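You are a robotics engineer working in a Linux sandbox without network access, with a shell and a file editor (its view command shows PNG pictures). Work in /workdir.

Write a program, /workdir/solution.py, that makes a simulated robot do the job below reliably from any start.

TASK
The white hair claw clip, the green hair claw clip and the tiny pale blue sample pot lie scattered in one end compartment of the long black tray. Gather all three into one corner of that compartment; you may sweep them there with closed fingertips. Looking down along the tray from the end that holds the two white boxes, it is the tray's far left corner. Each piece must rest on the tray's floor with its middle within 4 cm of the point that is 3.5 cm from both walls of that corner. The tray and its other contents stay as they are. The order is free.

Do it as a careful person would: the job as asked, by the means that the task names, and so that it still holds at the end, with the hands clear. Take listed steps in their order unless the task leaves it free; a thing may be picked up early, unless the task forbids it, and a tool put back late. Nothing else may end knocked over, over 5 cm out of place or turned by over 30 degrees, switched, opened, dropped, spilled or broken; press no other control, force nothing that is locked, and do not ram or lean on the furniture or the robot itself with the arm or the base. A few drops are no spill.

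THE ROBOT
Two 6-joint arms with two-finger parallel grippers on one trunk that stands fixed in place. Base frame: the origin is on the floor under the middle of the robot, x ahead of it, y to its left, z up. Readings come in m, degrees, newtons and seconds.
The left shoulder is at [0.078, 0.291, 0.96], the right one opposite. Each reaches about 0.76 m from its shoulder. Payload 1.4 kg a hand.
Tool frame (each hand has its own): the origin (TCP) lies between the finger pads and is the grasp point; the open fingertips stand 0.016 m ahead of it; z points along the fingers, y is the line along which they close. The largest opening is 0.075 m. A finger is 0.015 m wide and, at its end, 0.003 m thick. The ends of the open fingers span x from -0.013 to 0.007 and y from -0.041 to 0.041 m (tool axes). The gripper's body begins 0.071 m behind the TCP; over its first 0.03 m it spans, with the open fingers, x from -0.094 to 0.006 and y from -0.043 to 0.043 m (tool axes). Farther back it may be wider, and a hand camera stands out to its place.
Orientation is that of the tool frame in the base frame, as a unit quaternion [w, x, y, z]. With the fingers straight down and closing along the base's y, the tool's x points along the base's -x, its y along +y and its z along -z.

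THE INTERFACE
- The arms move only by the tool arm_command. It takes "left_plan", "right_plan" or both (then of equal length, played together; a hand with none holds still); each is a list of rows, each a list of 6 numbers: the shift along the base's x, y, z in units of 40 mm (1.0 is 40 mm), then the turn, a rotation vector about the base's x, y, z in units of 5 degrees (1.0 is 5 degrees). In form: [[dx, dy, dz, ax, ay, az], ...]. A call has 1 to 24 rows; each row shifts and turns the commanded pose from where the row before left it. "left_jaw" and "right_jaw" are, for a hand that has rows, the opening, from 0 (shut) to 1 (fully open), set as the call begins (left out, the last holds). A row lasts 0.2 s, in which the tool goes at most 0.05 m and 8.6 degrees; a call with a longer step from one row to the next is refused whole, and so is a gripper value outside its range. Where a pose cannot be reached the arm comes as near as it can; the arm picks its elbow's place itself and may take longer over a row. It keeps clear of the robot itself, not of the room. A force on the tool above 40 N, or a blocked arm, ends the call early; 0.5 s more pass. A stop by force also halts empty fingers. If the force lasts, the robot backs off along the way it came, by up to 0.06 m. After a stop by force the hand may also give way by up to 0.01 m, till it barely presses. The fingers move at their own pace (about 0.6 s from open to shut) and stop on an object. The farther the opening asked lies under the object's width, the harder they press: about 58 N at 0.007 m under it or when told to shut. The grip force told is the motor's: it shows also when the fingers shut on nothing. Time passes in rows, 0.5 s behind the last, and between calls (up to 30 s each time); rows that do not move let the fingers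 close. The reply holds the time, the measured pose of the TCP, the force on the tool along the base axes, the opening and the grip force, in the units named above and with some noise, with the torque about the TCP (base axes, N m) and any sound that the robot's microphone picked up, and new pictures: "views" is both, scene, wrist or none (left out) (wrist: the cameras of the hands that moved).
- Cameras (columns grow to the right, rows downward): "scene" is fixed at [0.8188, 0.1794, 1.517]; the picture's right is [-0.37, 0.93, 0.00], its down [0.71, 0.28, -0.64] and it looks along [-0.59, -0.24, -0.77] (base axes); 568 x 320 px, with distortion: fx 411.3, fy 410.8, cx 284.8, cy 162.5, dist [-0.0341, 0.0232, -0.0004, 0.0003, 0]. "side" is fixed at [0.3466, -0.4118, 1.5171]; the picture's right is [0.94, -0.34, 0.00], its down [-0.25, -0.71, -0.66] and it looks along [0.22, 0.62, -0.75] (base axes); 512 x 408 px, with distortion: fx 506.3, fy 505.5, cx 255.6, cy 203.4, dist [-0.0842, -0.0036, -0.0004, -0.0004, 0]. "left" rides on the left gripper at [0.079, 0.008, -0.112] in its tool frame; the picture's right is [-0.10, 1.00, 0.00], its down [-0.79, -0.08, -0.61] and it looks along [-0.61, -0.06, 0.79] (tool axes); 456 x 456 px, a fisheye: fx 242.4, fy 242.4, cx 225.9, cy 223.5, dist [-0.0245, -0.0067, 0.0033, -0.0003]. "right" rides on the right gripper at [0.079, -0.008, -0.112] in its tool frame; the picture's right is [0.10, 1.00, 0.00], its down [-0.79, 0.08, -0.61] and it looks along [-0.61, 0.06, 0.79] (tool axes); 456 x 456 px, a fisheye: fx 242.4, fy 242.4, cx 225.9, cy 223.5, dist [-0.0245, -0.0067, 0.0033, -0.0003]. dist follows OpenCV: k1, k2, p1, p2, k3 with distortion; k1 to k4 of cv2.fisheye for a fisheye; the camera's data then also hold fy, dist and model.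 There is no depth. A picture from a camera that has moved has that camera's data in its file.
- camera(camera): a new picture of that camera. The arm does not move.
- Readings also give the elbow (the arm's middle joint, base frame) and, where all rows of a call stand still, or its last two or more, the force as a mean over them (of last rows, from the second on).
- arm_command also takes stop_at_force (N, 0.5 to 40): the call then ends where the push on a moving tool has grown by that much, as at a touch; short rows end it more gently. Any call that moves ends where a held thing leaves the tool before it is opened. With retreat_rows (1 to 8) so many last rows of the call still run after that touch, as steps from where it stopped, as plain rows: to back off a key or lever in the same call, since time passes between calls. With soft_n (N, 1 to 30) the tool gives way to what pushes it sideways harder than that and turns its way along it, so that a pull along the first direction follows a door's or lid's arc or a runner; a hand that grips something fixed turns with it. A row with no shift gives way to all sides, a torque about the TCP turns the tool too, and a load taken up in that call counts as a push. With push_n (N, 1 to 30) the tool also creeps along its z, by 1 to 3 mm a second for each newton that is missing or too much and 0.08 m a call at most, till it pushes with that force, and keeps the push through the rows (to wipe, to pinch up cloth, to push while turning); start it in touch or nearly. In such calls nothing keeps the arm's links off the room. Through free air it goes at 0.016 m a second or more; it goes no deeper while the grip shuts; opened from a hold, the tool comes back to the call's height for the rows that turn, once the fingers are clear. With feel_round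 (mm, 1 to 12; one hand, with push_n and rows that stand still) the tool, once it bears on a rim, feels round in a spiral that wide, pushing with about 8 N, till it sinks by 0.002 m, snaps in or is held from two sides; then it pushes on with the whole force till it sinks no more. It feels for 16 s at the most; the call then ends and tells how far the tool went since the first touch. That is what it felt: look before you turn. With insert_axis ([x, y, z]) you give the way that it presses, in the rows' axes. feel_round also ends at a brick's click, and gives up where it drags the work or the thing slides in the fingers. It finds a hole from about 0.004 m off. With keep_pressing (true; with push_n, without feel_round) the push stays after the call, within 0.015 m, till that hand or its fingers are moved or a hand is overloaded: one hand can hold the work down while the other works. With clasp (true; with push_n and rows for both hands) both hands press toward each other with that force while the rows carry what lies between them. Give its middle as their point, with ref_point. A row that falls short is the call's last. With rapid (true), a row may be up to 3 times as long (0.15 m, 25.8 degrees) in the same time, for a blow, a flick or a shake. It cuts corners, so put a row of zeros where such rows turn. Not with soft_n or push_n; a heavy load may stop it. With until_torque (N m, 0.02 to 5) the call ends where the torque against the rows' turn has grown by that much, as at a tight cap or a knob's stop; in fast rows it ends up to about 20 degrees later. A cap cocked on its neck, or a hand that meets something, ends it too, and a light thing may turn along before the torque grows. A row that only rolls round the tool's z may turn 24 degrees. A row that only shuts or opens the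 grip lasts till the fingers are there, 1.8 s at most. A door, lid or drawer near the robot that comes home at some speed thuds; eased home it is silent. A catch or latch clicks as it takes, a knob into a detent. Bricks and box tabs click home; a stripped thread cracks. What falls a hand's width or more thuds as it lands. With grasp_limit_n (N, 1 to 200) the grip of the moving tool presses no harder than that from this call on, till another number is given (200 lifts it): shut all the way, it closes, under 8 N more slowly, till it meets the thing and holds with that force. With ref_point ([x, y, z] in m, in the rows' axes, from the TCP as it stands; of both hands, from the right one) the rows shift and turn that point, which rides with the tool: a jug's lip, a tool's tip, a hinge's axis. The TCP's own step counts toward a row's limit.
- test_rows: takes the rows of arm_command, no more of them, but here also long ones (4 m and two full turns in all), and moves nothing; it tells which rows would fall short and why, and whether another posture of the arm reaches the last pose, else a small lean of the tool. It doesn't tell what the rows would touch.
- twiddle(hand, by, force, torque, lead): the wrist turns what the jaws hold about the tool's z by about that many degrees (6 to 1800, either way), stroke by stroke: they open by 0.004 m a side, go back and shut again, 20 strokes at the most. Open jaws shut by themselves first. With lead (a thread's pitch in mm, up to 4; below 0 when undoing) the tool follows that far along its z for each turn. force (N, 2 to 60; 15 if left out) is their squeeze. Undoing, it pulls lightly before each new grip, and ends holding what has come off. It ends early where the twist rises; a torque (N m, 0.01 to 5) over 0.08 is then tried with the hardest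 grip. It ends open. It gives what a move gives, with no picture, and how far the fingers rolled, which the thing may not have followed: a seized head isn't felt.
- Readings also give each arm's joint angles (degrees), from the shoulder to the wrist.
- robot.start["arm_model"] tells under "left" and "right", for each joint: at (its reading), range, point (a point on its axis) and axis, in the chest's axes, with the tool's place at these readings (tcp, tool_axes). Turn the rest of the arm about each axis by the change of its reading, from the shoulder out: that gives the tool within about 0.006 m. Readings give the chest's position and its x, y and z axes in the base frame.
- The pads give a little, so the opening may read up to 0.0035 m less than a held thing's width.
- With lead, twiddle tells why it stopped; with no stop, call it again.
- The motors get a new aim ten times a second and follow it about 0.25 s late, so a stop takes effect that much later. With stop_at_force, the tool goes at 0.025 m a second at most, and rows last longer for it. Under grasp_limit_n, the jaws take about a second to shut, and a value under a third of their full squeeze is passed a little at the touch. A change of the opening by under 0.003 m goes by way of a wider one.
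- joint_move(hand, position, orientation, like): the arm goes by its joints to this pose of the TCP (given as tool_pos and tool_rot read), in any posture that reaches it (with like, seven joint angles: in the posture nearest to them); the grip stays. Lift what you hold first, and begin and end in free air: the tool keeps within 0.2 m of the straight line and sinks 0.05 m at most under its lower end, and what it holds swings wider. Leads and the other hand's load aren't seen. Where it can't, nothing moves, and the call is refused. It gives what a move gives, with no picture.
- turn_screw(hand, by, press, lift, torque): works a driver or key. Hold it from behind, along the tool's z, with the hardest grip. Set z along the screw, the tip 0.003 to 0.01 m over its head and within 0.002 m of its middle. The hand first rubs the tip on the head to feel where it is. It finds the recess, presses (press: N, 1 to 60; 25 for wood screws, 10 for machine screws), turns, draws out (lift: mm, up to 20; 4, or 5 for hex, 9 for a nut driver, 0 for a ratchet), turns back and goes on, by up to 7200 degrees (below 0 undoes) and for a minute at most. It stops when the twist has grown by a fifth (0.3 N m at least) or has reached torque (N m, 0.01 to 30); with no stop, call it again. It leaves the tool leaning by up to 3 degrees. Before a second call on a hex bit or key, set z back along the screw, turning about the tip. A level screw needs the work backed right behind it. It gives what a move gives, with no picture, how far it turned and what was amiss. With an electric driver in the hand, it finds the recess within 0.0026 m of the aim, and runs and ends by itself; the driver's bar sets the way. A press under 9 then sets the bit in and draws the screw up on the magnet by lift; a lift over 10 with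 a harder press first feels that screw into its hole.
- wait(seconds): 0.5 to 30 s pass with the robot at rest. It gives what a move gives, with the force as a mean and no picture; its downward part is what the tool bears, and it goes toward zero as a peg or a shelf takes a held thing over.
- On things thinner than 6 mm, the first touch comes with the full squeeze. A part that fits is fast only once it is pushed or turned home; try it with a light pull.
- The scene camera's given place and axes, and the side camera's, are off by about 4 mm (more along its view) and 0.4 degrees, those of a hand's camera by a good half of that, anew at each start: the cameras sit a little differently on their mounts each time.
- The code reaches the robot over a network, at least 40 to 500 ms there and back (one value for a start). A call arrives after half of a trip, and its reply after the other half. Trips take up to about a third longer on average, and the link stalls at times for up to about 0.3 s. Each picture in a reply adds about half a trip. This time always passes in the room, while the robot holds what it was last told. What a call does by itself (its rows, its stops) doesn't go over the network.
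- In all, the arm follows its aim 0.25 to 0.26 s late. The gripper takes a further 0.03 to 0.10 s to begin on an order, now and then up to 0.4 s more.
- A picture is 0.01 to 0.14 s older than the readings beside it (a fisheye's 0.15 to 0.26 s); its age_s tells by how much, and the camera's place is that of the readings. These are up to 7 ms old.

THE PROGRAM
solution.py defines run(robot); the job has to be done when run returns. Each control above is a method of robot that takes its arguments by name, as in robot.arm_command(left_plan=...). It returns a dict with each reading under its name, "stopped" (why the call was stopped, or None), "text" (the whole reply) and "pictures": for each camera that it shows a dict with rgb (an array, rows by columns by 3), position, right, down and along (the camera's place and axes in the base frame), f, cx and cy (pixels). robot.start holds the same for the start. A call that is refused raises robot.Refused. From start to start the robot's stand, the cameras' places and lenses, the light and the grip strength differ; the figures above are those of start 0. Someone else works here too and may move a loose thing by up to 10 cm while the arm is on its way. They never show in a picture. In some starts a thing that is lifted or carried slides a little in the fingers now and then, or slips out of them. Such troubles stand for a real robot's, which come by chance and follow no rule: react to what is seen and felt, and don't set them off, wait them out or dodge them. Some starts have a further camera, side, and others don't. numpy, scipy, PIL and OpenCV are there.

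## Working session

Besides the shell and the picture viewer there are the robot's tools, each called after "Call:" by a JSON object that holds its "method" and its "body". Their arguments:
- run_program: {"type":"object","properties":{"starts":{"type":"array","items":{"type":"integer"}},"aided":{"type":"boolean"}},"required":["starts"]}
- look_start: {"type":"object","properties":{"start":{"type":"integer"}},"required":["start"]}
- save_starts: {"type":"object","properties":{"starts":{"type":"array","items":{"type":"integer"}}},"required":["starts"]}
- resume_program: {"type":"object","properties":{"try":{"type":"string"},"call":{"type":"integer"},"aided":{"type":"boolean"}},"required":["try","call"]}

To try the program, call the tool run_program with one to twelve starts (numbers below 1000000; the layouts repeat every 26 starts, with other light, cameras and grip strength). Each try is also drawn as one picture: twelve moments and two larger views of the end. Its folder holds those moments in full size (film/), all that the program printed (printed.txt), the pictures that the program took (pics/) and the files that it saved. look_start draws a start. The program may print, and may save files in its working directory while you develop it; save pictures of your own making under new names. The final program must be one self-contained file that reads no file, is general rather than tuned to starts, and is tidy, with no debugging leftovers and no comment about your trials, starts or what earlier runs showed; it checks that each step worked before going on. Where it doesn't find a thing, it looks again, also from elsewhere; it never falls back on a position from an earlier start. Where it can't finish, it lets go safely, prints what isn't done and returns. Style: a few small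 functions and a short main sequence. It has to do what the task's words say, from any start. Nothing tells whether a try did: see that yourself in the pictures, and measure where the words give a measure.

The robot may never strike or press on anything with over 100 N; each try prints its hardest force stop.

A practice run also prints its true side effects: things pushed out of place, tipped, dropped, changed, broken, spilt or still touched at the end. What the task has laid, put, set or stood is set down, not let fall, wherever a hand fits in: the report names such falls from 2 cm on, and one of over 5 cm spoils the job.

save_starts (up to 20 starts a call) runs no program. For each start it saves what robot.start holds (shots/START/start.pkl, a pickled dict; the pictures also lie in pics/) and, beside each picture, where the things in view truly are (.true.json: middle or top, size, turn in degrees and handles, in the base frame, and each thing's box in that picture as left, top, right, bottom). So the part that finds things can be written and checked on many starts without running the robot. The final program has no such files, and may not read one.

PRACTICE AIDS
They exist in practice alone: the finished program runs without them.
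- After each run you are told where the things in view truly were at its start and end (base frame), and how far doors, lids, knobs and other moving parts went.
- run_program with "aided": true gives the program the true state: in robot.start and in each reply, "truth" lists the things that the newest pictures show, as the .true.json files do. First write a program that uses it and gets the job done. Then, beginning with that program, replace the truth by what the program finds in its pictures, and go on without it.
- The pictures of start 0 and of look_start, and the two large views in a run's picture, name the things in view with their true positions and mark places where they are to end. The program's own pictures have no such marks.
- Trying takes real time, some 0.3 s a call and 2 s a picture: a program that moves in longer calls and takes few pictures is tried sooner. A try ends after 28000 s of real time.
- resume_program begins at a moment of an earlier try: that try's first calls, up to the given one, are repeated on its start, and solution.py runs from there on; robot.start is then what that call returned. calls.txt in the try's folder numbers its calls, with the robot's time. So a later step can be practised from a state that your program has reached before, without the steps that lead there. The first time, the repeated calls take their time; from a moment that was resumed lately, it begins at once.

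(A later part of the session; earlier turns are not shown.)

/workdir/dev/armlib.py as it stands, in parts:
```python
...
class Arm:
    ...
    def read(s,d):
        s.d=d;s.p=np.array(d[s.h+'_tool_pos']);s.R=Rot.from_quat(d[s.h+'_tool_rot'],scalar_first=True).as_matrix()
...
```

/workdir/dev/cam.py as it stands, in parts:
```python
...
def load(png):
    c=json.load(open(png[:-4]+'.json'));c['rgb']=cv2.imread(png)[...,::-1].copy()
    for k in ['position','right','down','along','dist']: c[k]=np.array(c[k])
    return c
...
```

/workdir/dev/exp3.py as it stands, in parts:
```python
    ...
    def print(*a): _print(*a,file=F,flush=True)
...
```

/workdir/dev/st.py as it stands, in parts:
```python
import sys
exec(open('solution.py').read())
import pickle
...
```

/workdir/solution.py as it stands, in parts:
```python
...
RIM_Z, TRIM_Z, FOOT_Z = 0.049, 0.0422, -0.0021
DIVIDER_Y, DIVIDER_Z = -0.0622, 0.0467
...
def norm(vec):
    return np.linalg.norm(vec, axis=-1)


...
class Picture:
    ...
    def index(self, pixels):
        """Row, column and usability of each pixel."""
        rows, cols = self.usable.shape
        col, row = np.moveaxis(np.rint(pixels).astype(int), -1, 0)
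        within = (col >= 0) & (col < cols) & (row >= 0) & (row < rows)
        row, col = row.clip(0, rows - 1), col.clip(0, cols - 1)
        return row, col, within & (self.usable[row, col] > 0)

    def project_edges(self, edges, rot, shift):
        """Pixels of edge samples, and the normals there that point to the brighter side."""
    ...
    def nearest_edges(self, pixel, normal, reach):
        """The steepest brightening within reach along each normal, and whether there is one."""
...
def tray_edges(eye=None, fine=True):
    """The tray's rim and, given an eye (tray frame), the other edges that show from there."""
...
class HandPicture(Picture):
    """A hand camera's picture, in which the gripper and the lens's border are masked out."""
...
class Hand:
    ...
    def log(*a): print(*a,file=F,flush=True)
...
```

```bash
cd /workdir && cat > dev/t19.py <<'E'
import glob
exec(open('solution.py').read())
def groups(E):
    z=E[:,0,2];cross=abs(E[:,1,0])>.5;vert=abs(E[:,1,2])>.5
    g={'rimL':np.isclose(z,RIM_Z)&~cross,'rimX':np.isclose(z,RIM_Z)&cross,'div':np.isclose(z,DIVIDER_Z),'trim':np.isclose(z,TRIM_Z),'foot':np.isclose(z,FOOT_Z),'vert':vert,'cross':cross}
    return g
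R={}
for f in sorted(glob.glob('runs/00[89]*/log.pkl')):
    for k,l in enumerate(pickle.load(open(f,'rb'))):
        P=HandPicture(l['d'],l['side']);rot,sh=l['cam'];E=tray_edges(-sh@rot)
        px,n=P.project_edges(E,rot,sh);hit,found=P.nearest_edges(px,n,2);ok=found&(norm(hit-px)<1);seen=P.index(px)[2]
        tag='view' if l['pace']==0.03 else 'other'
        r={g:(ok[m].sum(),seen[m].sum()) for g,m in groups(E).items()}
        R.setdefault(tag,[]).append((f[5:-8],k,l['share'],r))
for tag,v in R.items():
    print(tag,len(v),np.percentile([x[2]*100 for x in v],[0,1,5,50]))
    for g in v[0][3]:
        a=np.array([x[3][g] for x in v]);m=a[:,1]>5
        print('  ',g,'n',np.percentile(a[:,1],[0,5,50]),'ok',np.percentile(a[:,0],[0,1,5,50]),'share',np.percentile(100*a[m,0]/a[m,1],[0,1,5,25,50]))
    for x in sorted(v,key=lambda x:x[2])[:5]: print(x[0],x[1],round(x[2],2),{g:f'{a}/{b}' for g,(a,b) in x[3].items()})
E
python dev/t19.py; cat > dev/t20.py <<'E'
import glob,re,numpy as np,ast
X=[];Y=[]
for f in sorted(glob.glob('runs/0*/trace.txt')):
    if int(f[5:8])<8: continue
    L=[l for l in open(f) if l.startswith(('SEEN','STROKE'))]
    for a,s,b in zip(L,L[1:],L[2:]):
        if not(a[1]=='E' and s[1]=='T' and b[1]=='E') or 'None' in s: continue
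        v=np.array(re.findall(r'-?\d+\.?\d*',s),float);A=ast.literal_eval(a[5:]);B={n:p for n,p,_ in ast.literal_eval(b[5:])}
        n,p,_=min(A,key=lambda x:np.linalg.norm(x[1]-v[:2]));d=np.array(B[n])-p;plan=v[13:15]-v[:2]
        if np.linalg.norm(d)<30: continue
        ang=np.arctan2(d[1],d[0])-np.radians(v[2])
        X.append([v[3]/10,v[5]/10,v[8]/10,v[9],n[0]=='s']);Y.append([ang,np.linalg.norm(d)-np.linalg.norm(plan)])
X=np.array(X);Y=np.array(Y)
for m in(X[:,4]>0,X[:,4]==0,X[:,4]>-1):
  for cols in([2],[0,2],[0,1,2],[0,1,2,3]):
    c=np.linalg.lstsq(X[m][:,cols],Y[m,0],rcond=None)[0];print(m.sum(),cols,c.round(3),(Y[m,0]-X[m][:,cols]@c).std().round(3),Y[m,1].mean().round(1),Y[m,1].std().round(1))
E
python dev/t20.py
```

```text
view 116 [70.1 71.9 73.2 81.4]
   rimL n [42.  44.8 51. ] ok [42.  43.  44.8 51. ] share [ 97.5  97.8  98.8 100.  100. ]
   rimX n [14. 17. 22.] ok [14.  14.3 17.  22. ] share [ 68.2  72.8  78.8 100.  100. ]
   div n [17. 22. 22.] ok [16. 17. 20. 22.] share [ 72.7  87.   94.3  95.5 100. ]
   trim n [13. 16. 26.] ok [0. 0. 0. 7.] share [ 0.   0.   0.  11.1 28. ]
14 [2] [-0.144] 0.033 -0.4 1.0
14 [0, 2] [ 0.17 -0.13] 0.029 -0.4 1.0
14 [0, 1, 2] [ 0.116 -0.084 -0.029] 0.029 -0.4 1.0
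14 [0, 1, 2, 3] [ 0.209 -0.03  -0.179  0.025] 0.026 -0.4 1.0
32 [2] [-0.347] 0.076 -2.7 2.0
32 [0, 2] [ 0.206 -0.236] 0.072 -2.7 2.0
32 [0, 1, 2] [ 0.112 -0.327  0.078] 0.05 -2.7 2.0
32 [0, 1, 2, 3] [ 0.114 -0.313  0.106 -0.01 ] 0.05 -2.7 2.0
46 [2] [-0.262] 0.069 -2.0 2.1
46 [0, 2] [ 0.224 -0.183] 0.063 -2.0 2.1
46 [0, 1, 2] [ 0.151 -0.259  0.096] 0.051 -2.0 2.1
46 [0, 1, 2, 3] [ 0.148 -0.252  0.121 -0.009] 0.051 -2.0 2.1Traceback (most recent call last):
  File "/workdir/dev/t19.py", line 19, in <module>
    print('  ',g,'n',np.percentile(a[:,1],[0,5,50]),'ok',np.percentile(a[:,0],[0,1,5,50]),'share',np.percentile(100*a[m,0]/a[m,1],[0,1,5,25,50]))
                                                                                                  ~~~~~~~~~~~~~^^^^^^^^^^^^^^^^^^^^^^^^^^^^^^^^^
    return _quantile_unchecked(
        a, q, axis, out, overwrite_input, method, keepdims, weights)
    return _ureduce(a,
                    func=_quantile_ureduce_func,
    ...<5 lines>...
                    overwrite_input=overwrite_input,
                    method=method)
    r = func(a, **kwargs)
    result = _quantile(arr,
                       quantiles=q,
    ...<2 lines>...
                       out=out,
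                       weights=wgt)
    slices_having_nans = np.isnan(arr[-1, ...])
                                  ~~~^^^^^^^^^
IndexError: index -1 is out of bounds for axis 0 with size 0
```

```bash
cd /workdir && ls && cat mk.sh && wc -l src/* && cat src/c_hand.py src/e_main.py
```

```text
dev
mk.sh
old
pics
runs
shots
solution.py
src
start0
cat src/a_vision.py src/b_tray.py src/c_hand.py src/d_plan.py src/e_main.py $@ > solution.py
  233 src/a_vision.py
  141 src/b_tray.py
  123 src/c_hand.py
  164 src/d_plan.py
  103 src/e_main.py
  764 total


# ---------------------------------------------------------------- moving the hand

class Arm:
    """One arm, driven along joint paths with the commands leading by what its friction eats."""

    def __init__(self, robot, side):
        self.robot, self.side, self.reply = robot, side, robot.start
        model = {key: np.array(robot.start["arm_model"][side][key], float)
                 for key in ("at", "range", "point", "axis", "tcp", "tool_axes")}
        chest, origin = np.array(robot.start["chest axes"]), np.array(robot.start["chest position"])
        real = norm(model["axis"]) > 0.5
        self.axes = model["axis"][real] @ chest / norm(model["axis"][real])[:, None]
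        self.points = model["point"][real] @ chest + origin
        self.tcp = model["tcp"] @ chest + origin
        self.rot = Rotation.from_matrix((model["tool_axes"] @ chest).T).as_matrix()
        self.limits = np.radians(model["range"][real].T + [[5, 5, 25, 5, 5, 5], [-5] * 6])
        self.zero = self.joints = self.aim = np.radians(model["at"][real])
        self.sag = np.zeros(6)

    def forward(self, joints):
        """The TCP, the tool's rotation and the Jacobian."""
        rot, shift, lines = np.eye(3), np.zeros(3), []
        for axis, point, angle in zip(self.axes, self.points, np.moveaxis(joints - self.zero, -1, 0)):
            pivot = apply(rot, point) + shift
            rot = rot @ turn(np.multiply.outer(angle, axis))
            shift = pivot - apply(rot, point)
            lines.append((apply(rot, axis), pivot))
        tcp = apply(rot, self.tcp) + shift
        jacobian = [np.concatenate([np.cross(axis, tcp - pivot), axis], -1) for axis, pivot in lines]
        return tcp, rot @ self.rot, np.stack(jacobian, -1)

    def inverse(self, tcp, rot):
        """Joint angles with the elbow up, and whether they reach the pose well inside their limits."""
        joints = np.broadcast_to(self.zero, tcp.shape[:-1] + (6,))
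        for _ in range(12):
            now, now_rot, jacobian = self.forward(joints)
            miss = np.concatenate([tcp - now, turn_between(now_rot, rot)], -1)
            across = np.swapaxes(jacobian, -1, -2)
            step = np.linalg.solve(across @ jacobian + 1e-5 * np.eye(6), across @ miss[..., None])[..., 0]
            joints = joints + step / np.maximum(1, 2 * norm(step))[..., None]
        return joints, (norm(miss) < 1e-4) & ((joints > self.limits[0]) & (joints < self.limits[1])).all(-1)

    def drive(self, target, pace, jaw=None, views="wrist"):
        """Go to these joint angles at this many metres a row."""
        (start, end), _, _ = self.forward(np.array([self.joints, target]))
        travel = target - self.joints
        count = int(max(norm(end - start) / pace, abs(travel).sum() / 0.11)) + 1
        aims = [self.aim]
        for step in np.linspace(0, travel, count + 1)[1:]:
            lead = np.clip(self.aim - self.joints + 10 * step, self.sag - FRICTION, self.sag + FRICTION)
            aims.append(self.joints + step + lead)
        tcp, rot, _ = self.forward(np.array(aims + aims[-1:]))
        rows = np.hstack([np.diff(tcp, axis=0) / 0.04, np.degrees(turn_between(rot[:-1], rot[1:])) / 5]).tolist()
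        while rows:
            order = {f"{self.side}_plan": rows[:24], "views": "none" if rows[24:] else views}
            if jaw is not None:
                order[f"{self.side}_jaw"] = jaw
            self.reply, rows = self.robot.arm_command(**order), rows[24:]
            self.joints = self.inverse(*tool_pose(self.reply, self.side))[0]
            if self.reply["stopped"] or "out of reach" in self.reply["text"]:
                self.aim = self.joints
                raise Hindered(f"the arm stopped short ({self.reply['stopped'] or 'out of reach'})")
        self.aim = aims[-1]
        self.sag += 0.25 * (target - self.joints) / max(1, 100 * norm(target - self.joints))


class Hindered(Exception):
    """A step did not go as planned."""


class Hand:
    """The working hand, placed in the tray frame by its own camera's view of the tray."""

    def __init__(self, arm, tray):
        self.arm, self.tray = arm, tray
        self.error = np.zeros(6)  # the shift and the turn from the read pose to the seen one
        self.picture = HandPicture(arm.robot.start, arm.side)
        self.mount = self.picture.mount

    def pose(self, error=None):
        """The fingertips' place and the tool's rotation."""
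        error = self.error if error is None else error
        (tcp, rot), (tray_rot, tray_pos) = tool_pose(self.arm.reply, self.arm.side), self.tray
        return (tcp + rot @ TIP - tray_pos) @ tray_rot + error[..., :3], turn(error[..., 3:]) @ tray_rot.T @ rot

    def joints_for(self, tip, rot):
        tray_rot, tray_pos = self.tray
        rot = tray_rot @ turn(-self.error[3:]) @ rot
        return self.arm.inverse((tip - self.error[:3]) @ tray_rot.T + tray_pos - rot @ TIP, rot)

    def camera(self, error=None):
        """The map from the tray frame to the camera's frame."""
        tip, rot = self.pose(error)
        rot = self.mount[0] @ np.swapaxes(rot, -1, -2)
        return rot, self.mount[0] @ TIP + self.mount[1] - apply(rot, tip)

    def calibrate(self, pictures):
        """Find how the camera sits on the hand from pictures of the open fingers."""
        rot, shift = pictures[0].mount

        def place(error):
            return turn(error[..., 3:]) @ rot, apply(turn(error[..., 3:]), shift + error[..., :3] @ rot.T)

        views = [(picture, finger_edges(self.arm.side, picture.opening), place) for picture in pictures]
        views = [(Picture(picture.data), edges, place) for picture, edges, place in views]
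        self.mount = place(fit_pose(views, np.zeros(6), [0.0025] * 3 + [0.003] * 3, 500)[0])

    def locate(self):
        """Correct the hand's pose by the newest picture."""
        for spread in ([0.003] * 3 + [0.02] * 3, [0.01] * 3 + [0.06] * 3):
            rot, shift = self.camera()
            error, share = fit_pose([(self.picture, tray_edges(-shift @ rot), self.camera)], self.error, spread)
            if share > 0.65:
                self.error = error
                return
        raise Hindered("the tray is not where it was")

    def move(self, tip, rot, pace, jaw=None):
        self.arm.drive(self.joints_for(tip, rot)[0], pace, jaw)
        self.picture = HandPicture(self.arm.reply, self.arm.side)
        self.locate()


# ---------------------------------------------------------------- the job

def approach(robot, arms):
    """Find the tray, swing one arm aside and bring the nearer one's hand over the compartment."""
    names = [name for name in ("scene", "side") if name in robot.start["pictures"]]
    for _ in range(3):
        fixed = [Picture(robot.camera(camera=name)["pictures"][name]) for name in names]
        tray = find_tray(fixed, [HandPicture(arm.reply, arm.side) for arm in arms])
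        if tray is not None:
            break
        for arm in arms:
            arm.drive(arm.joints * [0.3, 1, 1, 1, 1, 1], 0.03)
    else:
        raise Hindered("the tray does not show")
    compartment = tray[0] @ at_height((LOW + HIGH) / 2, 0) + tray[1]
    arm, idle = sorted(arms, key=lambda arm: norm(arm.points[0] - compartment))
    idle.drive(idle.joints * [0, 1, 1, 1, 1, 1], 0.03)
    hand = Hand(arm, tray)
    first_picture = hand.picture
    hand.move(*next(viewpoints(hand)), 0.03, jaw=1)
    hand.calibrate([first_picture, hand.picture])
    hand.locate()
    return hand


def survey(hand):
    """The pieces as seen from above, with the fingers shut; where one is missing, from other sides too."""
    found = {}
    for pose in viewpoints(hand):
        hand.move(*pose, 0.03, jaw=0)
        found.update((piece.name, piece) for piece in find_pieces(colour_maps(hand.picture, *hand.camera())[0]))
        if len(found) == len(SHAPES):
            break
    return list(found.values())


def any_moved(hand, pieces):
    """Whether the newest picture shows a piece elsewhere, or its place empty."""
    maps, seen = colour_maps(hand.picture, *hand.camera())
    now = {piece.name: piece.middle for piece in find_pieces(maps)}
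    for piece in pieces:
        place = stencil(piece.outline, LOW, seen.shape)
        in_view, filled = (place * seen).sum(), (place * maps[piece.name]).sum()
        if in_view > max(0.6 * place.sum(), 5 * filled) or norm(now.get(piece.name, piece.middle) - piece.middle) > 0.012:
            return True
    return False


def sweep(hand, stroke):
    """Lower the fingertips behind a piece, push it along and rise; break off where they are held up."""
    path = [(stroke.entry, height) for height in (0.04, 0.029, ENTRY_Z)]
    path += [((stroke.entry + stroke.landing) / 2, (ENTRY_Z + SWEEP_Z) / 2)]
    steps = int((stroke.end - stroke.landing) / 0.014) + 2
    path += [(along, SWEEP_Z) for along in np.linspace(stroke.landing, stroke.end, steps)]
    for along, height in path:
        tip, rot = stroke_pose(stroke, along, height)
        hand.move(tip, rot, 0.004)
        if norm(hand.pose()[0] - tip) > 0.008:
            break
    spot = hand.pose()[0][:2] - 0.003 * stroke.way * (along > stroke.landing)
    hand.move(at_height(spot, max(ENTRY_Z, height)), rot, 0.004)
    hand.move(at_height(spot, HOVER_Z), rot, 0.015)


def gather(hand):
    """Look and sweep by turns; gives the names of the pieces that the last look doesn't show in the corner."""
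    pieces, looked_twice = survey(hand), False
    for _ in range(12):
        stroke = plan_stroke(hand, pieces)
        if stroke is None:
            break
        hand.move(*stroke_pose(stroke, stroke.entry, HOVER_Z), 0.02)
        looked_twice = not looked_twice and any_moved(hand, pieces)
        if not looked_twice:
            sweep(hand, stroke)
        pieces = survey(hand)
    return set(SHAPES) - {piece.name for piece in pieces if norm(piece.middle - GOAL) < 0.036}


def withdraw(arm):
    """Raise the hand out of the tray and take the arm back to where it started."""
    tcp, rot, _ = arm.forward(arm.joints)
    with suppress(Hindered):
        arm.drive(arm.inverse(at_height(tcp, min(tcp[2] + 0.08, arm.tcp[2])), rot)[0], 0.01)
        arm.drive(arm.zero, 0.03)


def run(robot):
    arms = [Arm(robot, side) for side in ("left", "right")]
    missing = set(SHAPES)
    for _ in range(3):
        try:
            missing = gather(approach(robot, arms))
        except Hindered as trouble:
            print(f"Backing off: {trouble}.")
        if not missing:
            print("Done: all three pieces lie in the corner.")
            return
        for arm in arms:
            withdraw(arm)
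    print(f"Not done. Not seen in the corner: {', '.join(sorted(missing))}.")
```

```bash
cd /workdir && cat src/a_vision.py src/b_tray.py
```

```text
"""Sweep the two hair clips and the sample pot into the far left corner of the black tray.

Tray frame: the origin is the middle of the tray's floor, y points to the end with the white
boxes and z up, so the goal corner is at (+x, -y). Lengths are in metres, angles in radians.
"""
import itertools
from collections import namedtuple
from contextlib import suppress

import cv2
import numpy as np
from scipy import ndimage
from scipy.optimize import least_squares
from scipy.spatial.transform import Rotation

INNER = np.array([0.0679, 0.1745])  # half width and half length inside the walls
OUTER = np.array([0.0715, 0.1778])
RIM_Z, TRIM_Z, FOOT_Z = 0.049, 0.0422, -0.0021
DIVIDER_Y, DIVIDER_Z = -0.0622, 0.0467
LOW = -INNER  # the compartment's floor spans from LOW to HIGH
HIGH = np.array([INNER[0], DIVIDER_Y])
CORNER = np.array([INNER[0], -INNER[1]])
GOAL = CORNER + [-0.035, 0.035]

TIP = np.array([0.0, 0.0, 0.016])  # the fingers' end in the tool frame
FACE = np.array([-0.003, 0.0, -0.002])  # from the tips to where the shut fingers meet a piece
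# Cross sections of the shut hand: depth behind the tips, least and greatest x, half thickness.
SECTIONS = np.array([[0, -10, 7, 2], [6, -13, 7, 3], [16, -13, 8, 4], [27, -22, 8, 6], [51, -41, 10, 14],
                     [61, -60, 10, 17], [71, -90, 10, 21], [78, -94, 10, 21], [80, -94, 10, 45],
                     [105, -94, 10, 45], [108, -94, 100, 45], [112, -94, 100, 45]]) / 1000
FRICTION = np.radians([0.17, 0.75, 0.3, 0.3, 0.3, 0.27])  # how far each moving joint trails its aim

SWEEP_Z, ENTRY_Z, HOVER_Z = 0.006, 0.021, 0.075  # heights of the fingertips over the floor
WALL_ROOM = 0.004
NEAR_ENOUGH = 0.029
DRIFT = -0.18  # how far a piece veers to the left for each unit that the hand leans that way
BLEND = 0.03  # the run over which the hand goes from a stroke's first tilt to its last
MAX_RISK = 0.08
ANGLES = np.radians(np.arange(0, 360, 5))
WAYS = np.c_[np.cos(ANGLES), np.sin(ANGLES)]
TILTS = np.array(list(itertools.product([-0.26, 0, 0.26], np.linspace(-0.5, 0.3, 9), np.linspace(-0.5, 0.5, 9))))
CLAW = np.array([[1, 0.7], [0.6, 1], [-0.6, 1], [-1, 0.7], [-1, -0.7], [-0.6, -1], [0.6, -1], [1, -0.7]])
SHAPES = {"white clip": CLAW * [0.0155, 0.0098], "green clip": CLAW * [0.0165, 0.0105], "sample pot": 0.011 * WAYS[::3]}
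PIECE_Z = 0.014  # the height at which the pieces show their outlines
RNG = np.random.default_rng(0)

Piece = namedtuple("Piece", "name middle outline")
Stroke = namedtuple("Stroke", "middle way flip first_tilt entry landing last_tilt touch end risk")
Outcome = namedtuple("Outcome", "cost stroke mover after")


def transposed(rot):
    return np.swapaxes(rot, -1, -2)


def at_height(spot, z):
    return np.stack(np.broadcast_arrays(spot[..., 0], spot[..., 1], z), -1)


def turn(rotvec):
    rotvec = np.asarray(rotvec, float)
    return Rotation.from_rotvec(rotvec.reshape(-1, 3)).as_matrix().reshape(rotvec.shape + (3,))


def turn_between(start, end):
    change = end @ transposed(start)
    return Rotation.from_matrix(change.reshape(-1, 3, 3)).as_rotvec().reshape(change.shape[:-1])


def about_z(angle):
    return turn(np.multiply.outer(angle, [0.0, 0.0, 1.0]))


def apply(rot, vec):
    return (rot @ np.asarray(vec)[..., None])[..., 0]


def norm(vec):
    return np.linalg.norm(vec, axis=-1)


# ---------------------------------------------------------------- fitting edge models to pictures

class Picture:
    """A camera picture with its lens model and a mask of the pixels that may be used."""

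    def __init__(self, data):
        self.data = data
        self.rgb = np.asarray(data["rgb"], np.uint8)
        self.rot = np.array([data["right"], data["down"], data["along"]], float).T
        self.pos = np.array(data["position"], float)
        self.grey = cv2.GaussianBlur(self.rgb.mean(axis=2, dtype=np.float32), (0, 0), 0.6)
        self.usable = np.ones(self.grey.shape, np.uint8)

    def project(self, points):
        """Pixels of points that are given in the camera's frame."""
        lens = self.data
        k = np.r_[lens.get("dist", []), np.zeros(5)]
        x, y, z = np.moveaxis(points, -1, 0)
        if lens.get("model") == "fisheye":
            r = np.hypot(x, y) + 1e-12
            angle = np.arctan2(r, z)
            scale = angle * np.polyval([k[3], k[2], k[1], k[0], 1], angle ** 2) / r
            u, v = x * scale, y * scale
        else:
            x, y = x / np.maximum(z, 1e-3), y / np.maximum(z, 1e-3)
            r2 = np.minimum(x * x + y * y, 1.5)
            scale = np.polyval([k[4], k[1], k[0], 1], r2)
            u = x * scale + 2 * k[2] * x * y + k[3] * (r2 + 2 * x * x)
            v = y * scale + 2 * k[3] * x * y + k[2] * (r2 + 2 * y * y)
        return np.stack([lens["f"] * u + lens["cx"], lens.get("fy", lens["f"]) * v + lens["cy"]], -1)

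    def index(self, pixels):
        """Row, column and usability of each pixel."""
        rows, cols = self.usable.shape
        col, row = np.moveaxis(np.rint(pixels).astype(int), -1, 0)
        within = (col >= 0) & (col < cols) & (row >= 0) & (row < rows)
        row, col = row.clip(0, rows - 1), col.clip(0, cols - 1)
        return row, col, within & (self.usable[row, col] > 0)

    def project_edges(self, edges, rot, shift):
        """Pixels of edge samples, and the normals there that point to the brighter side."""
        point, along, bright = (edges[:, i] @ transposed(rot) for i in range(3))
        point = point + shift[..., None, :]
        pixel = self.project(point)
        normal = (self.project(point + 0.001 * along) - pixel)[..., ::-1] * [1, -1]
        side = np.sign((normal * (self.project(point + 0.001 * bright) - pixel)).sum(-1))
        return pixel, normal * (side / (norm(normal) + 1e-9))[..., None]

    def edge_strength(self, bins=16):
        """For each direction, a map of how clearly the picture brightens that way (0 to 1)."""
        gy, gx = np.gradient(cv2.GaussianBlur(self.grey, (0, 0), 0.8))
        slope, angle = np.hypot(gx, gy), np.arctan2(gy, gx)
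        level = 0.1 * np.percentile(self.grey, 75)
        strength = slope / (slope + level)
        return [strength * np.clip(6 * np.cos(angle - 2 * np.pi * i / bins) - 4.8, 0, 1)
                for i in range(bins)]

    def nearest_edges(self, pixel, normal, reach):
        """The steepest brightening within reach along each normal, and whether there is one."""
        steps = np.arange(-reach - 0.5, reach + 0.6, 0.5)
        line = pixel[:, None] + steps[:, None] * normal[:, None]
        tangent = (normal[:, ::-1] * [1, -1])[:, None]
        profile = np.mean([ndimage.map_coordinates(self.grey, (line + d * tangent).T[::-1], mode="nearest").T
                           for d in (-1.5, 0, 1.5)], axis=0)
        slope = profile[:, 2:] - profile[:, :-2]
        best = slope.argmax(1)
        peak = best.clip(1, slope.shape[1] - 2)
        a, b, c = (slope[np.arange(len(peak)), peak + d] for d in (-1, 0, 1))
        found = (best == peak) & (b > 2.5) & self.index(pixel)[2]
        offset = steps[peak + 1] + found * 0.25 * (a - c) / np.minimum(a - 2 * b + c, -1e-6)
        return pixel + offset[:, None] * normal, found


def edge(start, end, bright, spacing=0.006):
    """Samples of a straight edge: each holds a point, the edge's direction and its bright side."""
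    start, span = np.array(start, float), np.subtract(end, start)
    parts = np.linspace(0, 1, int(norm(span) / spacing) + 2)[1:-1]
    return [[start + part * span, span / norm(span), bright] for part in parts]


def search_pose(views, guess, spread, count):
    """Evolve random poses until the edge models lie on the pictures' edges.

    A view is (picture, edges, place), where place(pose) maps the model to the camera's frame.
    """
    poses = guess + RNG.normal(size=(count, len(guess))) * spread
    poses[0] = guess
    strengths = [picture.edge_strength() for picture, _, _ in views]
    for blur in (9, 7, 5, 4, 3, 2, 2, 1, 1):
        score = -0.002 * (((poses - guess) / spread) ** 2).sum(1)
        for (picture, edges, place), strength in zip(views, strengths):
            disc = cv2.getStructuringElement(cv2.MORPH_ELLIPSE, (2 * blur - 1,) * 2)
            maps = np.array([cv2.GaussianBlur(cv2.dilate(m, disc), (0, 0), 0.6 * blur) for m in strength])
            pixel, normal = picture.project_edges(edges[::3], *place(poses))
            row, col, seen = picture.index(pixel)
            way = np.rint(np.arctan2(normal[..., 1], normal[..., 0]) / (2 * np.pi) * len(maps)).astype(int)
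            score += np.where(seen, maps[way % len(maps), row, col], 0.3).mean(1) / len(views)
        best = poses[np.argsort(-score)[:40]]
        a, b, c = best[RNG.integers(len(best), size=(3, 500))]
        poses = np.vstack([best, guess, a + RNG.uniform(0, 0.8, (len(a), 1)) * (b - c)])
    return best[0]


def refine_pose(views, pose, guess, spread):
    """Least-squares fit to the nearest edges; also gives the share of edge samples that match."""
    def distances(pose):
        return np.concatenate([((picture.project_edges(edges, *place(pose))[0] - hit) * normal).sum(1)[found]
                               for (picture, edges, place), (normal, hit, found) in zip(views, matches)])

    def residuals(pose):
        d = distances(pose) / 0.5
        return np.r_[np.sign(d) * np.sqrt(np.log1p(d * d)), (pose - guess) / spread]

    for reach in (3, 2, 2):
        matches, seen = [], 0
        for picture, edges, place in views:
            pixel, normal = picture.project_edges(edges, *place(pose))
            matches.append((normal, *picture.nearest_edges(pixel, normal, reach)))
            seen += picture.index(pixel)[2].sum()
        pose = least_squares(residuals, pose, x_scale=spread, max_nfev=30).x
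    return pose, (abs(distances(pose)) < 1).sum() / max(seen, 60)


def fit_pose(views, guess, spread, count=1500):
    guess, spread = np.asarray(guess, float), np.asarray(spread, float)
    return refine_pose(views, search_pose(views, guess, spread, count), guess, spread)


def tray_edges(eye=None, fine=True):
    """The tray's rim and, given an eye (tray frame), the other edges that show from there."""
    def side(half, z, out, bright):
        middle, run = out * half, out[::-1] * half
        return edge([*(middle - run), z], [*(middle + run), z], bright)

    walls = np.array([[1, 0], [0, 1], [-1, 0], [0, -1]])
    edges = [sample for out in walls for sample in side(INNER, RIM_Z, out, [*out, 0])]
    if eye is None:
        return np.array(edges, float)
    for out, corner in zip(walls, walls + np.roll(walls, 1, axis=0)):
        slant = out @ (eye[:2] - out * OUTER) / eye[2]
        if slant > 0.1:
            edges += side(OUTER, FOOT_Z, out, [*out, 0])
        if fine and abs(slant) > 0.3:
            edges += side(OUTER if slant > 0 else INNER, TRIM_Z, out, [0, 0, 1])[::2]
        slants = (corner * eye[:2] - OUTER) / eye[2]
        if slants.max() > 0.1 and slants.min() < 0:
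            edges += edge([*(corner * OUTER), 0], [*(corner * OUTER), TRIM_Z], [*corner, 0])
    if fine:
        edges += edge([LOW[0], DIVIDER_Y, DIVIDER_Z], [*HIGH, DIVIDER_Z], [0, 1, 0])
    return np.array(edges, float)


def finger_edges(side, opening):
    """The outline of the open fingers and of their slider as the hand's camera sees it."""
    outline = [((8.3, 1.0, 14.5), (8.3, 5.3, -9.0), 1), ((8.2, 5.1, -11.0), (10.0, 17.1, -45.0), 1),
               ((9.9, 20.2, -50.0), (9.9, 20.2, -61.0), 1), ((-12.0, 0.0, 10.0), (-42.3, 0.0, -37.0), -1)]
    edges = []
    for sign, (start, end, outward) in itertools.product((-1, 1), outline):
        ends = (np.array([start, end]) / 1000 + [0, opening / 2, 0]) * [1, sign, 1]
        edges += edge(*ends, [0, sign * outward, 0], 0.002)
    sign = 1 if side == "left" else -1
    edges += edge([0.0084, sign * 0.006, -0.064], [0.0084, sign * 0.025, -0.064], [0, 0, 1], 0.002)
    return np.array(edges, float)


class HandPicture(Picture):
    """A hand camera's picture, in which the gripper and the lens's border are masked out."""

    def __init__(self, reply, side):
        super().__init__(reply["pictures"][side])
        self.opening = reply[f"{side}_opening"]
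        self.tool_pos, self.tool_rot = tool_pose(reply, side)
        self.mount = self.rot.T @ self.tool_rot, self.rot.T @ (self.tool_pos - self.pos)
        finger = np.array([[8, -4, 22], [8, 6, 22], [8, 28, -45], [8, 28, -75], [-60, -4, -50], [8, -4, -75]])
        parts = [(finger + [0, 500 * self.opening, 0]) * [1, sign, 1] for sign in (-1, 1)]
        parts += [np.array([[x, y + dy, z] for x, z in ((6, -60), (0, -100), (-10, -150)) for dy in (0, 20)])
                  for y in range(-40, 40, 20)]
        self.usable[:] = 0
        cv2.circle(self.usable, (int(self.data["cx"]), int(self.data["cy"])), int(1.06 * self.data["f"]), 1, -1)
        for part in parts:
            pixels = self.project(part / 1000 @ self.mount[0].T + self.mount[1])
            cv2.fillConvexPoly(self.usable, cv2.convexHull(pixels.astype(np.int32)), 0)


def tool_pose(reply, side):
    return np.array(reply[f"{side}_tool_pos"]), Rotation.from_quat(np.roll(reply[f"{side}_tool_rot"], -1)).as_matrix()


# ---------------------------------------------------------------- finding the tray and the pieces

def cells(low, high):
    return np.stack(np.meshgrid(*(np.arange(a, b, 0.001) for a, b in zip(low, high)), indexing="ij"), -1)


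def top_view(picture, rot, shift, low, high, z):
    """The picture on a level plane of the tray, 1 mm a cell (rows along x), and its usable cells."""
    pixel = picture.project(at_height(cells(low, high), z) @ rot.T + shift).astype(np.float32)
    colours = cv2.remap(picture.rgb, pixel[..., 0], pixel[..., 1], cv2.INTER_LINEAR)
    return colours.astype(np.float32), picture.index(pixel)[2]


def level_view(picture, near=None):
    """The view of a level tray at the pose (x, y, z, yaw); with a pose near it, of its walls too."""
    def place(pose):
        return picture.rot.T @ about_z(pose[..., 3]), (pose[..., :3] - picture.pos) @ picture.rot

    eye = None if near is None else about_z(near[3]).T @ (picture.pos - near[:3])
    return picture, tray_edges(eye, fine=False), place


def black_patches(pictures, count=5):
    """Rough tray poses within the arms' reach: black patches of its size on a brighter ground."""
    grid = np.meshgrid(np.arange(0.25, 0.85, 0.02), np.arange(-0.5, 0.5, 0.02), np.arange(0.68, 0.95, 0.04),
                       np.arange(0, np.pi, np.pi / 12))
    poses = np.stack(grid, -1).reshape(-1, 4)
    rim, _, outward = np.swapaxes(tray_edges()[::7], 0, 1)
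    points = np.vstack([rim - 0.015 * outward, rim + 0.045 * outward]) - [0, 0, RIM_Z / 2]
    score = 0
    for picture, _, place in map(level_view, pictures):
        ground = cv2.morphologyEx(picture.rgb.max(axis=2), cv2.MORPH_OPEN, np.ones((7, 7)))
        black = cv2.blur(np.float32(ground < 0.4 * np.percentile(ground, 75)), (7, 7))
        rot, shift = place(poses)
        row, col, seen = picture.index(picture.project(points @ np.swapaxes(rot, 1, 2) + shift[:, None]))
        inner, outer = np.split(np.where(seen, black[row, col], 0.4), 2, axis=1)
        score = score + inner.mean(1) - outer.mean(1)
    for _ in range(count):
        best = poses[score.argmax()]
        score[(norm(poses[:, :3] - best[:3]) < 0.05) & (abs(np.sin(poses[:, 3] - best[3])) < 0.3)] = -np.inf
        yield best


def brightness(pictures, pose, low, high):
    """How white a part of the tray looks."""
    cells = [top_view(picture, *place(pose), low, high, 0.02) for picture, _, place in map(level_view, pictures)]
    return np.concatenate([[0]] + [colours.min(axis=2)[seen] for colours, seen in cells]).mean()


def find_tray(fixed, others):
    """The tray's rotation and position in the base frame, or None where no fixed camera shows it."""
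    spread = np.array([0.02, 0.02, 0.03, 0.12])
    trials = []
    for guess in black_patches(fixed + others):
        pose = search_pose([level_view(picture, guess) for picture in fixed], guess, spread, 2000)
        trials.append([fit_pose([level_view(picture, pose)], pose, spread / 3, 300) for picture in fixed])
        if max(share for _, share in trials[-1]) > 0.8:
            break
    poses = [pose for pose, share in max(trials, key=lambda fits: sum(s for _, s in fits)) if share > 0.6]
    if not poses:
        return None
    pose = np.mean(poses, axis=0)
    if brightness(fixed + others, pose, LOW, HIGH) > brightness(fixed + others, pose, -HIGH, -LOW):
        pose[3] += np.pi
    return about_z(pose[3]), pose[:3]


def colour_maps(picture, rot, shift):
    """For each piece, how much each cell of the compartment looks like it; and which cells are in view."""
    colours, seen = top_view(picture, rot, shift, LOW, HIGH, PIECE_Z)
    eye, spots = -shift @ rot, cells(LOW, HIGH)
    at_rim = spots + (eye[:2] - spots) * (RIM_Z - PIECE_Z) / (eye[2] - PIECE_Z)
    seen &= ((at_rim > LOW + 0.002) & (at_rim < HIGH - 0.002)).all(-1)
    if seen.sum() < 500:
        return {name: np.float32(0 * seen) for name in SHAPES}, seen & False
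    colours = cv2.GaussianBlur(colours, (0, 0), 0.8) + 1
    level = colours.sum(2)
    lit_floor = seen & (level >= np.median(level[seen])) & (level <= np.percentile(level[seen], 80))
    red, green, blue = np.moveaxis(colours / np.median(colours[lit_floor], axis=0), -1, 0)
    surroundings = cv2.morphologyEx(level, cv2.MORPH_OPEN, cv2.getStructuringElement(cv2.MORPH_ELLIPSE, (35, 35)))
    pale = np.clip(3 * green - 3.3, 0, 1) * np.clip(2 * level / surroundings - 3, 0, 1) * (green < 1.25 * red)
    blueness = 2 * blue / (red + green)
    maps = (pale * np.clip(13 - 12.5 * blueness, 0, 1), (green > 0.6) & (green > 1.4 * np.maximum(red, blue)),
            pale * (blueness > 1.09))
    return {name: np.float32(likeness * seen) for name, likeness in zip(SHAPES, maps)}, seen


def stencil(outline, low, shape):
    """The cells that an outline covers."""
    corners = np.int32(np.rint((outline - low)[:, ::-1] * 16000))
    return cv2.fillConvexPoly(np.zeros(shape, np.uint8), corners, 255, cv2.LINE_AA, shift=4) / np.float32(255)


def find_pieces(maps):
    """The pieces whose outlines can be laid over their colours."""
    pieces = []
    for name, likeness in maps.items():
        outlines = SHAPES[name] @ about_z(ANGLES[:len(ANGLES) // 2])[:, :2, :2]
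        kernels = [cv2.GaussianBlur(stencil(0.93 * outline, -0.025, (51, 51)), (0, 0), 1.5) for outline in outlines]
        cover = np.array([cv2.filter2D(likeness, -1, k / k.sum(), borderType=cv2.BORDER_CONSTANT) for k in kernels])
        best, *cell = np.unravel_index(cover.argmax(), cover.shape)
        if cover.max() > 0.4:
            middle = LOW + np.array(cell) / 1000
            pieces.append(Piece(name, middle, middle + outlines[best]))
    return pieces
```

```bash
cd /workdir && cat src/d_plan.py dev/trace.py
```

```text
# ---------------------------------------------------------------- planning the strokes

def blade_rotation(way, flip, tilt):
    """The tool's rotation with one flat side of the shut fingers (flip is 1 or -1) facing a level way.

    A tilt holds a twist about the vertical and, per unit of height, how far the wrist stands
    ahead of the tips and to their left.
    """
    ahead = apply(about_z(tilt[..., 0]), at_height(way, 0))
    left = np.cross([0, 0, 1], ahead)
    z = -([0, 0, 1] + tilt[..., 1:2] * ahead + tilt[..., 2:] * left)
    y = np.asarray(flip)[..., None] * np.cross(z, left)
    axes = np.stack([np.cross(y, z), y, z], -1)
    return axes / np.linalg.norm(axes, axis=-2, keepdims=True)


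def hand_points(rot, depth=SECTIONS[-1, 0]):
    """Points along the edges of the shut hand up to this depth, as seen from its pushing face."""
    depths = np.arange(0, depth, 0.003)
    back, front, half = (np.interp(depths, SECTIONS[:, 0], column) for column in SECTIONS.T[1:])
    return (np.vstack([np.c_[x, y, -depths] for x in (back, front) for y in (-half, half)]) - FACE) @ transposed(rot)


def blade_pose(spot, rot, height):
    """The tips' place and the rotation with the pushing face over a spot and the lowest point at this height."""
    return at_height(spot, height - hand_points(rot, 0.01)[..., 2].min(-1)) - rot @ FACE, rot


def stroke_pose(stroke, along, height):
    part = np.clip((along - stroke.landing) / BLEND, 0, 1)
    rot = blade_rotation(stroke.way, stroke.flip, (1 - part) * stroke.first_tilt + part * stroke.last_tilt)
    return blade_pose(stroke.middle + along * stroke.way, rot, height)


def line_span(origin, way, low, high):
    """From where to where a line runs inside a box."""
    way = np.where(abs(way) < 1e-6, 1e-6, way)
    first, last = np.where(way > 0, low, high), np.where(way > 0, high, low)
    return ((first - origin) / way).max(-1), ((last - origin) / way).min(-1)


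def free_span(middle, way, rot, height, room):
    """The stretch of a line where the hand, lowered to this height, has that room from the walls."""
    points = hand_points(rot)
    heights = points[..., 2:] - points[..., 2:].min(-2, keepdims=True) + height
    sunk = np.where(heights < RIM_Z + 0.003, points[..., :2], 0)
    return line_span(middle, way, LOW + room - sunk.min(-2), HIGH - room - sunk.max(-2))


def extent(points):
    """How far a shape reaches in each of WAYS."""
    return (points[..., :2] @ WAYS.T).max(-2)


def run_to_contact(extents, obstacle, way):
    """How far a convex shape with these extents slides before it meets an outline; 1 if it never does."""
    slope = way @ WAYS.T + 1e-9
    runs = -(extents + extent(-obstacle)) / slope
    meets, leaves = np.where(slope > 0, runs, -1).max(-1), np.where(slope < 0, runs, 1).min(-1)
    return np.where(leaves > abs(meets), meets, 1)


def safest_tilt(hand, risk, spots, rot):
    """For each row of risks, the index of the least one whose pose the arm reaches; others are raised by 1."""
    for height in (HOVER_Z, SWEEP_Z):
        fit = risk < MAX_RISK
        if fit.any():
            risk[fit] += ~hand.joints_for(*blade_pose(spots[fit], rot[fit], height))[1]
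    return np.arange(len(risk)), risk.argmin(1)


def possible_strokes(hand, piece, others):
    """For each direction toward the corner and each flat side of the fingers, the safest stroke on a piece."""
    middle = piece.middle
    way = np.repeat(WAYS[(WAYS * np.sign(CORNER) > -0.3).all(1)], 2, axis=0)[:, None]
    flip = np.resize([-1, 1], (len(way), 1))
    rot = blade_rotation(way, flip, TILTS)
    tips = extent(hand_points(rot, 0.007)) + middle @ WAYS.T
    touch = run_to_contact(tips - 0.1 * way @ WAYS.T, piece.outline, way) - 0.1
    entry = np.maximum((free_span(middle, way, rot, ENTRY_Z, 0)[0] + touch) / 2, touch - 0.007)
    start, stop = free_span(middle, way, rot, SWEEP_Z, WALL_ROOM)
    landing = np.maximum(start, entry)
    gaps = [(-extent(-other.outline) - tips - entry[..., None] * way @ WAYS.T).max(-1) - 0.002 for other in others]
    squeeze = np.maximum(0.006 - np.min([touch - entry] + gaps, axis=0), 0)
    slant = (TILTS - [0, -0.15, 0]) ** 2
    entry_risk = slant @ [0.03, 0.015, 0.02] + 0.2 * (landing - entry) + 1000 * squeeze ** 2 + (stop < landing)
    first = safest_tilt(hand, entry_risk, middle + landing[..., None] * way, rot)
    for past_goal in (0.02, -0.01):
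        wish = touch + way @ (GOAL - middle) + past_goal
        end = np.minimum(stop, wish)
        cramped = start > np.minimum(stop, landing[first][:, None] + BLEND - 0.002)
        glide_risk = slant @ [2, 0.04, 0.1] + 0.2 * (wish - end) + cramped
        last = safest_tilt(hand, glide_risk, middle + end[..., None] * way, rot)
        rows = zip(way[:, 0], flip[:, 0], TILTS[first[1]], entry[first], landing[first],
                   TILTS[last[1]], touch[last], end[last], entry_risk[first] + glide_risk[last])
        yield from (Stroke(middle, *row) for row in rows if row[-1] < MAX_RISK)


def slide(pieces, mover, way):
    """After what run of one piece each is carried along, and at what run the first meets a wall."""
    runs = np.array([[0 if a is b else max(run_to_contact(extent(a.outline) + 0.002, b.outline, way), 0)
                      for b in pieces] for a in pieces])
    carried = (runs[mover][:, None] + runs).min(0)
    to_wall = [line_span(0, way, np.minimum(LOW - piece.outline.min(0), -0.002),
                         np.maximum(HIGH - piece.outline.max(0), 0.002))[1] for piece in pieces]
    return carried, (carried + to_wall).min()


def strays(pieces, limit=NEAR_ENOUGH):
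    return [i for i, piece in enumerate(pieces) if norm(piece.middle - GOAL) > limit]


def disorder(pieces):
    """A cost that falls as the pieces come near the goal and, there, as they pack into the corner."""
    middles = np.array([piece.middle for piece in pieces])
    loose = np.interp(norm(middles - CORNER), [0, 0.08, 0.2], [0, 0.024, 0.03])
    return (loose + np.interp(norm(middles - GOAL), [0.02, 0.033], [0, 0.06])).sum()


def outcomes(hand, pieces, mover):
    """Each stroke on one piece at each length that does some good, with the pieces as it leaves them."""
    for stroke in possible_strokes(hand, pieces[mover], pieces[:mover] + pieces[mover + 1:]):
        way = about_z(DRIFT * stroke.last_tilt[2])[:2, :2] @ stroke.way
        carried, jam = slide(pieces, mover, way)
        for run in np.arange(max(stroke.landing - stroke.touch, 0.006), min(stroke.end - stroke.touch, jam - 0.006), 0.003):
            moved = (run - carried).clip(0)
            after = [Piece(p.name, p.middle + d * way, p.outline + d * way) for p, d in zip(pieces, moved)]
            risk = stroke.risk + 1.2 * (moved.sum() - run)
            if disorder(after) < disorder(pieces):
                yield Outcome(risk + disorder(after), stroke._replace(end=stroke.touch + run, risk=risk), mover, after)


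def plan_stroke(hand, pieces):
    """The best stroke that brings a stray piece in, else the first of the best two; None if there is none."""
    def cost_of_two(first):
        return first.stroke.risk + min((second.cost for second in outcomes(hand, first.after, first.mover)), default=1)

    plans = sorted((plan for mover in strays(pieces) for plan in outcomes(hand, pieces, mover)), key=lambda p: p.cost)
    if not plans:
        return None
    if len(strays(plans[0].after, NEAR_ENOUGH - 0.003)) < len(strays(pieces, NEAR_ENOUGH - 0.003)):
        return plans[0].stroke
    by_place = {(plan.mover, *np.rint(plan.after[plan.mover].middle / 0.012)): plan for plan in reversed(plans)}
    return min(sorted(by_place.values(), key=lambda plan: plan.stroke.risk)[:16], key=cost_of_two).stroke


def viewpoints(hand):
    """Tool poses from which the camera sees the whole compartment: a near one, then from other sides."""
    rot = blade_rotation(WAYS[::3, None], 1, TILTS[TILTS[:, 0] == 0]).reshape(-1, 3, 3)
    eye = at_height((LOW + HIGH) / 2 + 0.03 * rot[:, :2, 0], 0.22)
    tip = eye + rot @ (TIP + hand.mount[1] @ hand.mount[0])
    spots = np.array(list(itertools.product(*np.linspace(LOW - 0.01, HIGH + 0.01, 5).T, [0, RIM_Z])))
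    seen = hand.picture.index(hand.picture.project((spots - eye[:, None]) @ rot @ hand.mount[0].T))[2]
    joints, reachable = hand.joints_for(tip, rot)
    cost = 0.3 * norm(joints - hand.arm.joints) + 10 * rot[:, 2, 2] - 10 * seen.mean(1)
    cost[~reachable | (tip[:, 2] < HOVER_Z)] = np.inf
    if np.isinf(cost.min()):
        raise Hindered("the compartment is out of reach")
    while np.isfinite(cost.min()):
        best = cost.argmin()
        yield tip[best], rot[best]
        cost[norm(eye - eye[best]) < 0.03] = np.inf


import pickle,time
np.set_printoptions(precision=1,suppress=True,linewidth=200)
def true_pieces(truth,T):
    out=[]
    jaws=[t for t in truth if t['name']=='hair claw jaw']
    for t in truth:
        c=np.array(t.get('centre',[0,0,0]))-T
        if t['name']=='hair claw clip' and jaws:
            j=min(jaws,key=lambda j:norm((np.array(j['centre'])-T-c)[:2]-0.0105*np.array([-np.sin(np.radians(t['yaw'])),np.cos(np.radians(t['yaw']))])));m=((c+j['centre']-T)/2)[:2]
            a=np.array(j['axis'][:2]);a/=norm(a)+1e-9;b=a[::-1]*[1,-1];n='green clip' if max(t['size'])>0.032 else 'white clip'
            out.append(Piece(n,m,m+SHAPES[n]@np.array([a,b])))
        if t['name']=='sample pot lid': out.append(Piece('sample pot',c[:2],c[:2]+SHAPES['sample pot']))
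    return out
def brief(truth,T):
    return ' '.join(f"{'P' if 'pot' in t['name'] else 'T' if 'tray' in t['name'] else 'G' if max(t['size'])>0.032 else 'W'}{np.rint((np.array(t['centre'])-T)*1000).astype(int).tolist()}/{t['yaw']:.0f}/{t['tilt']}".replace(' ','') for t in sorted(truth,key=lambda t:max(t.get('size',[0]))) if t['name'] in('hair claw clip','sample pot lid','lift-out tray'))
def say(s): return f"{s.middle*1000} way {np.degrees(np.arctan2(*s.way[::-1])):.0f} tilt {s.first_tilt*10} {s.last_tilt*10} flip {s.flip} room {(s.touch-s.entry)*1000:.1f} land {(s.landing-s.touch)*1000:.1f} risk {s.risk*1000:.0f} -> {(s.middle+(s.end-s.touch)*s.way)*1000}"
_run,_move,_survey,_plan,_moved,_tray,_fit=run,Hand.move,survey,plan_stroke,any_moved,find_tray,fit_pose
def run(robot):
    global survey,plan_stroke,any_moved,find_tray,fit_pose
    F=open('trace.txt','w');LOG=[];SH=[0]
    def log(*a): print(*a,file=F,flush=True)
    T=np.zeros(3)
    if 'truth' in robot.start: T=np.array([t for t in robot.start['truth'] if t['name']=='lift-out tray'][0]['centre']);T[2]=.803
    def move(hand,tip,rot,pace,jaw=None):
        arm=hand.arm
        try: return _move(hand,tip,rot,pace,jaw)
        finally:
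            p,R=hand.pose()
            LOG.append(dict(d=arm.reply,cam=hand.camera(),pace=pace,jaw=jaw,side=arm.side,aim=arm.aim,q=arm.joints,tip=p,rot=R,want=tip,err=hand.error,T=T,share=SH[0],mount=hand.mount,tray=hand.tray))
            log(len(LOG)-1,f"t{arm.reply['t']:.0f}",tip*1000,'miss',(p-tip)*1000,'err',hand.error[:3]*1000,f'sh {SH[0]:.2f}','F',arm.reply[arm.side+'_contact_force'],brief(arm.reply.get('truth',[]),T))
    Hand.move=move
    def fit_pose(*a):
        r=_fit(*a);SH[0]=r[1];return r
    def survey(hand):
        P=_survey(hand);log('SEEN',[(p.name,np.rint(p.middle*1000).astype(int).tolist(),round(norm(p.middle-GOAL)*1000)) for p in P]);return P
    def plan_stroke(hand,P,*a):
        t=time.time();s=_plan(hand,P,*a);log('STROKE',s and say(s),round(time.time()-t,1));return s
    def any_moved(*a):
        r=_moved(*a)
        if r: log('MOVED')
        return r
    def find_tray(*a):
        r=_tray(*a);log('TRAY',r and (r[1]*1000,np.degrees(np.arctan2(r[0][1,0],r[0][0,0]))));return r
    try: _run(robot)
    finally: pickle.dump(LOG,open('log.pkl','wb'))
```

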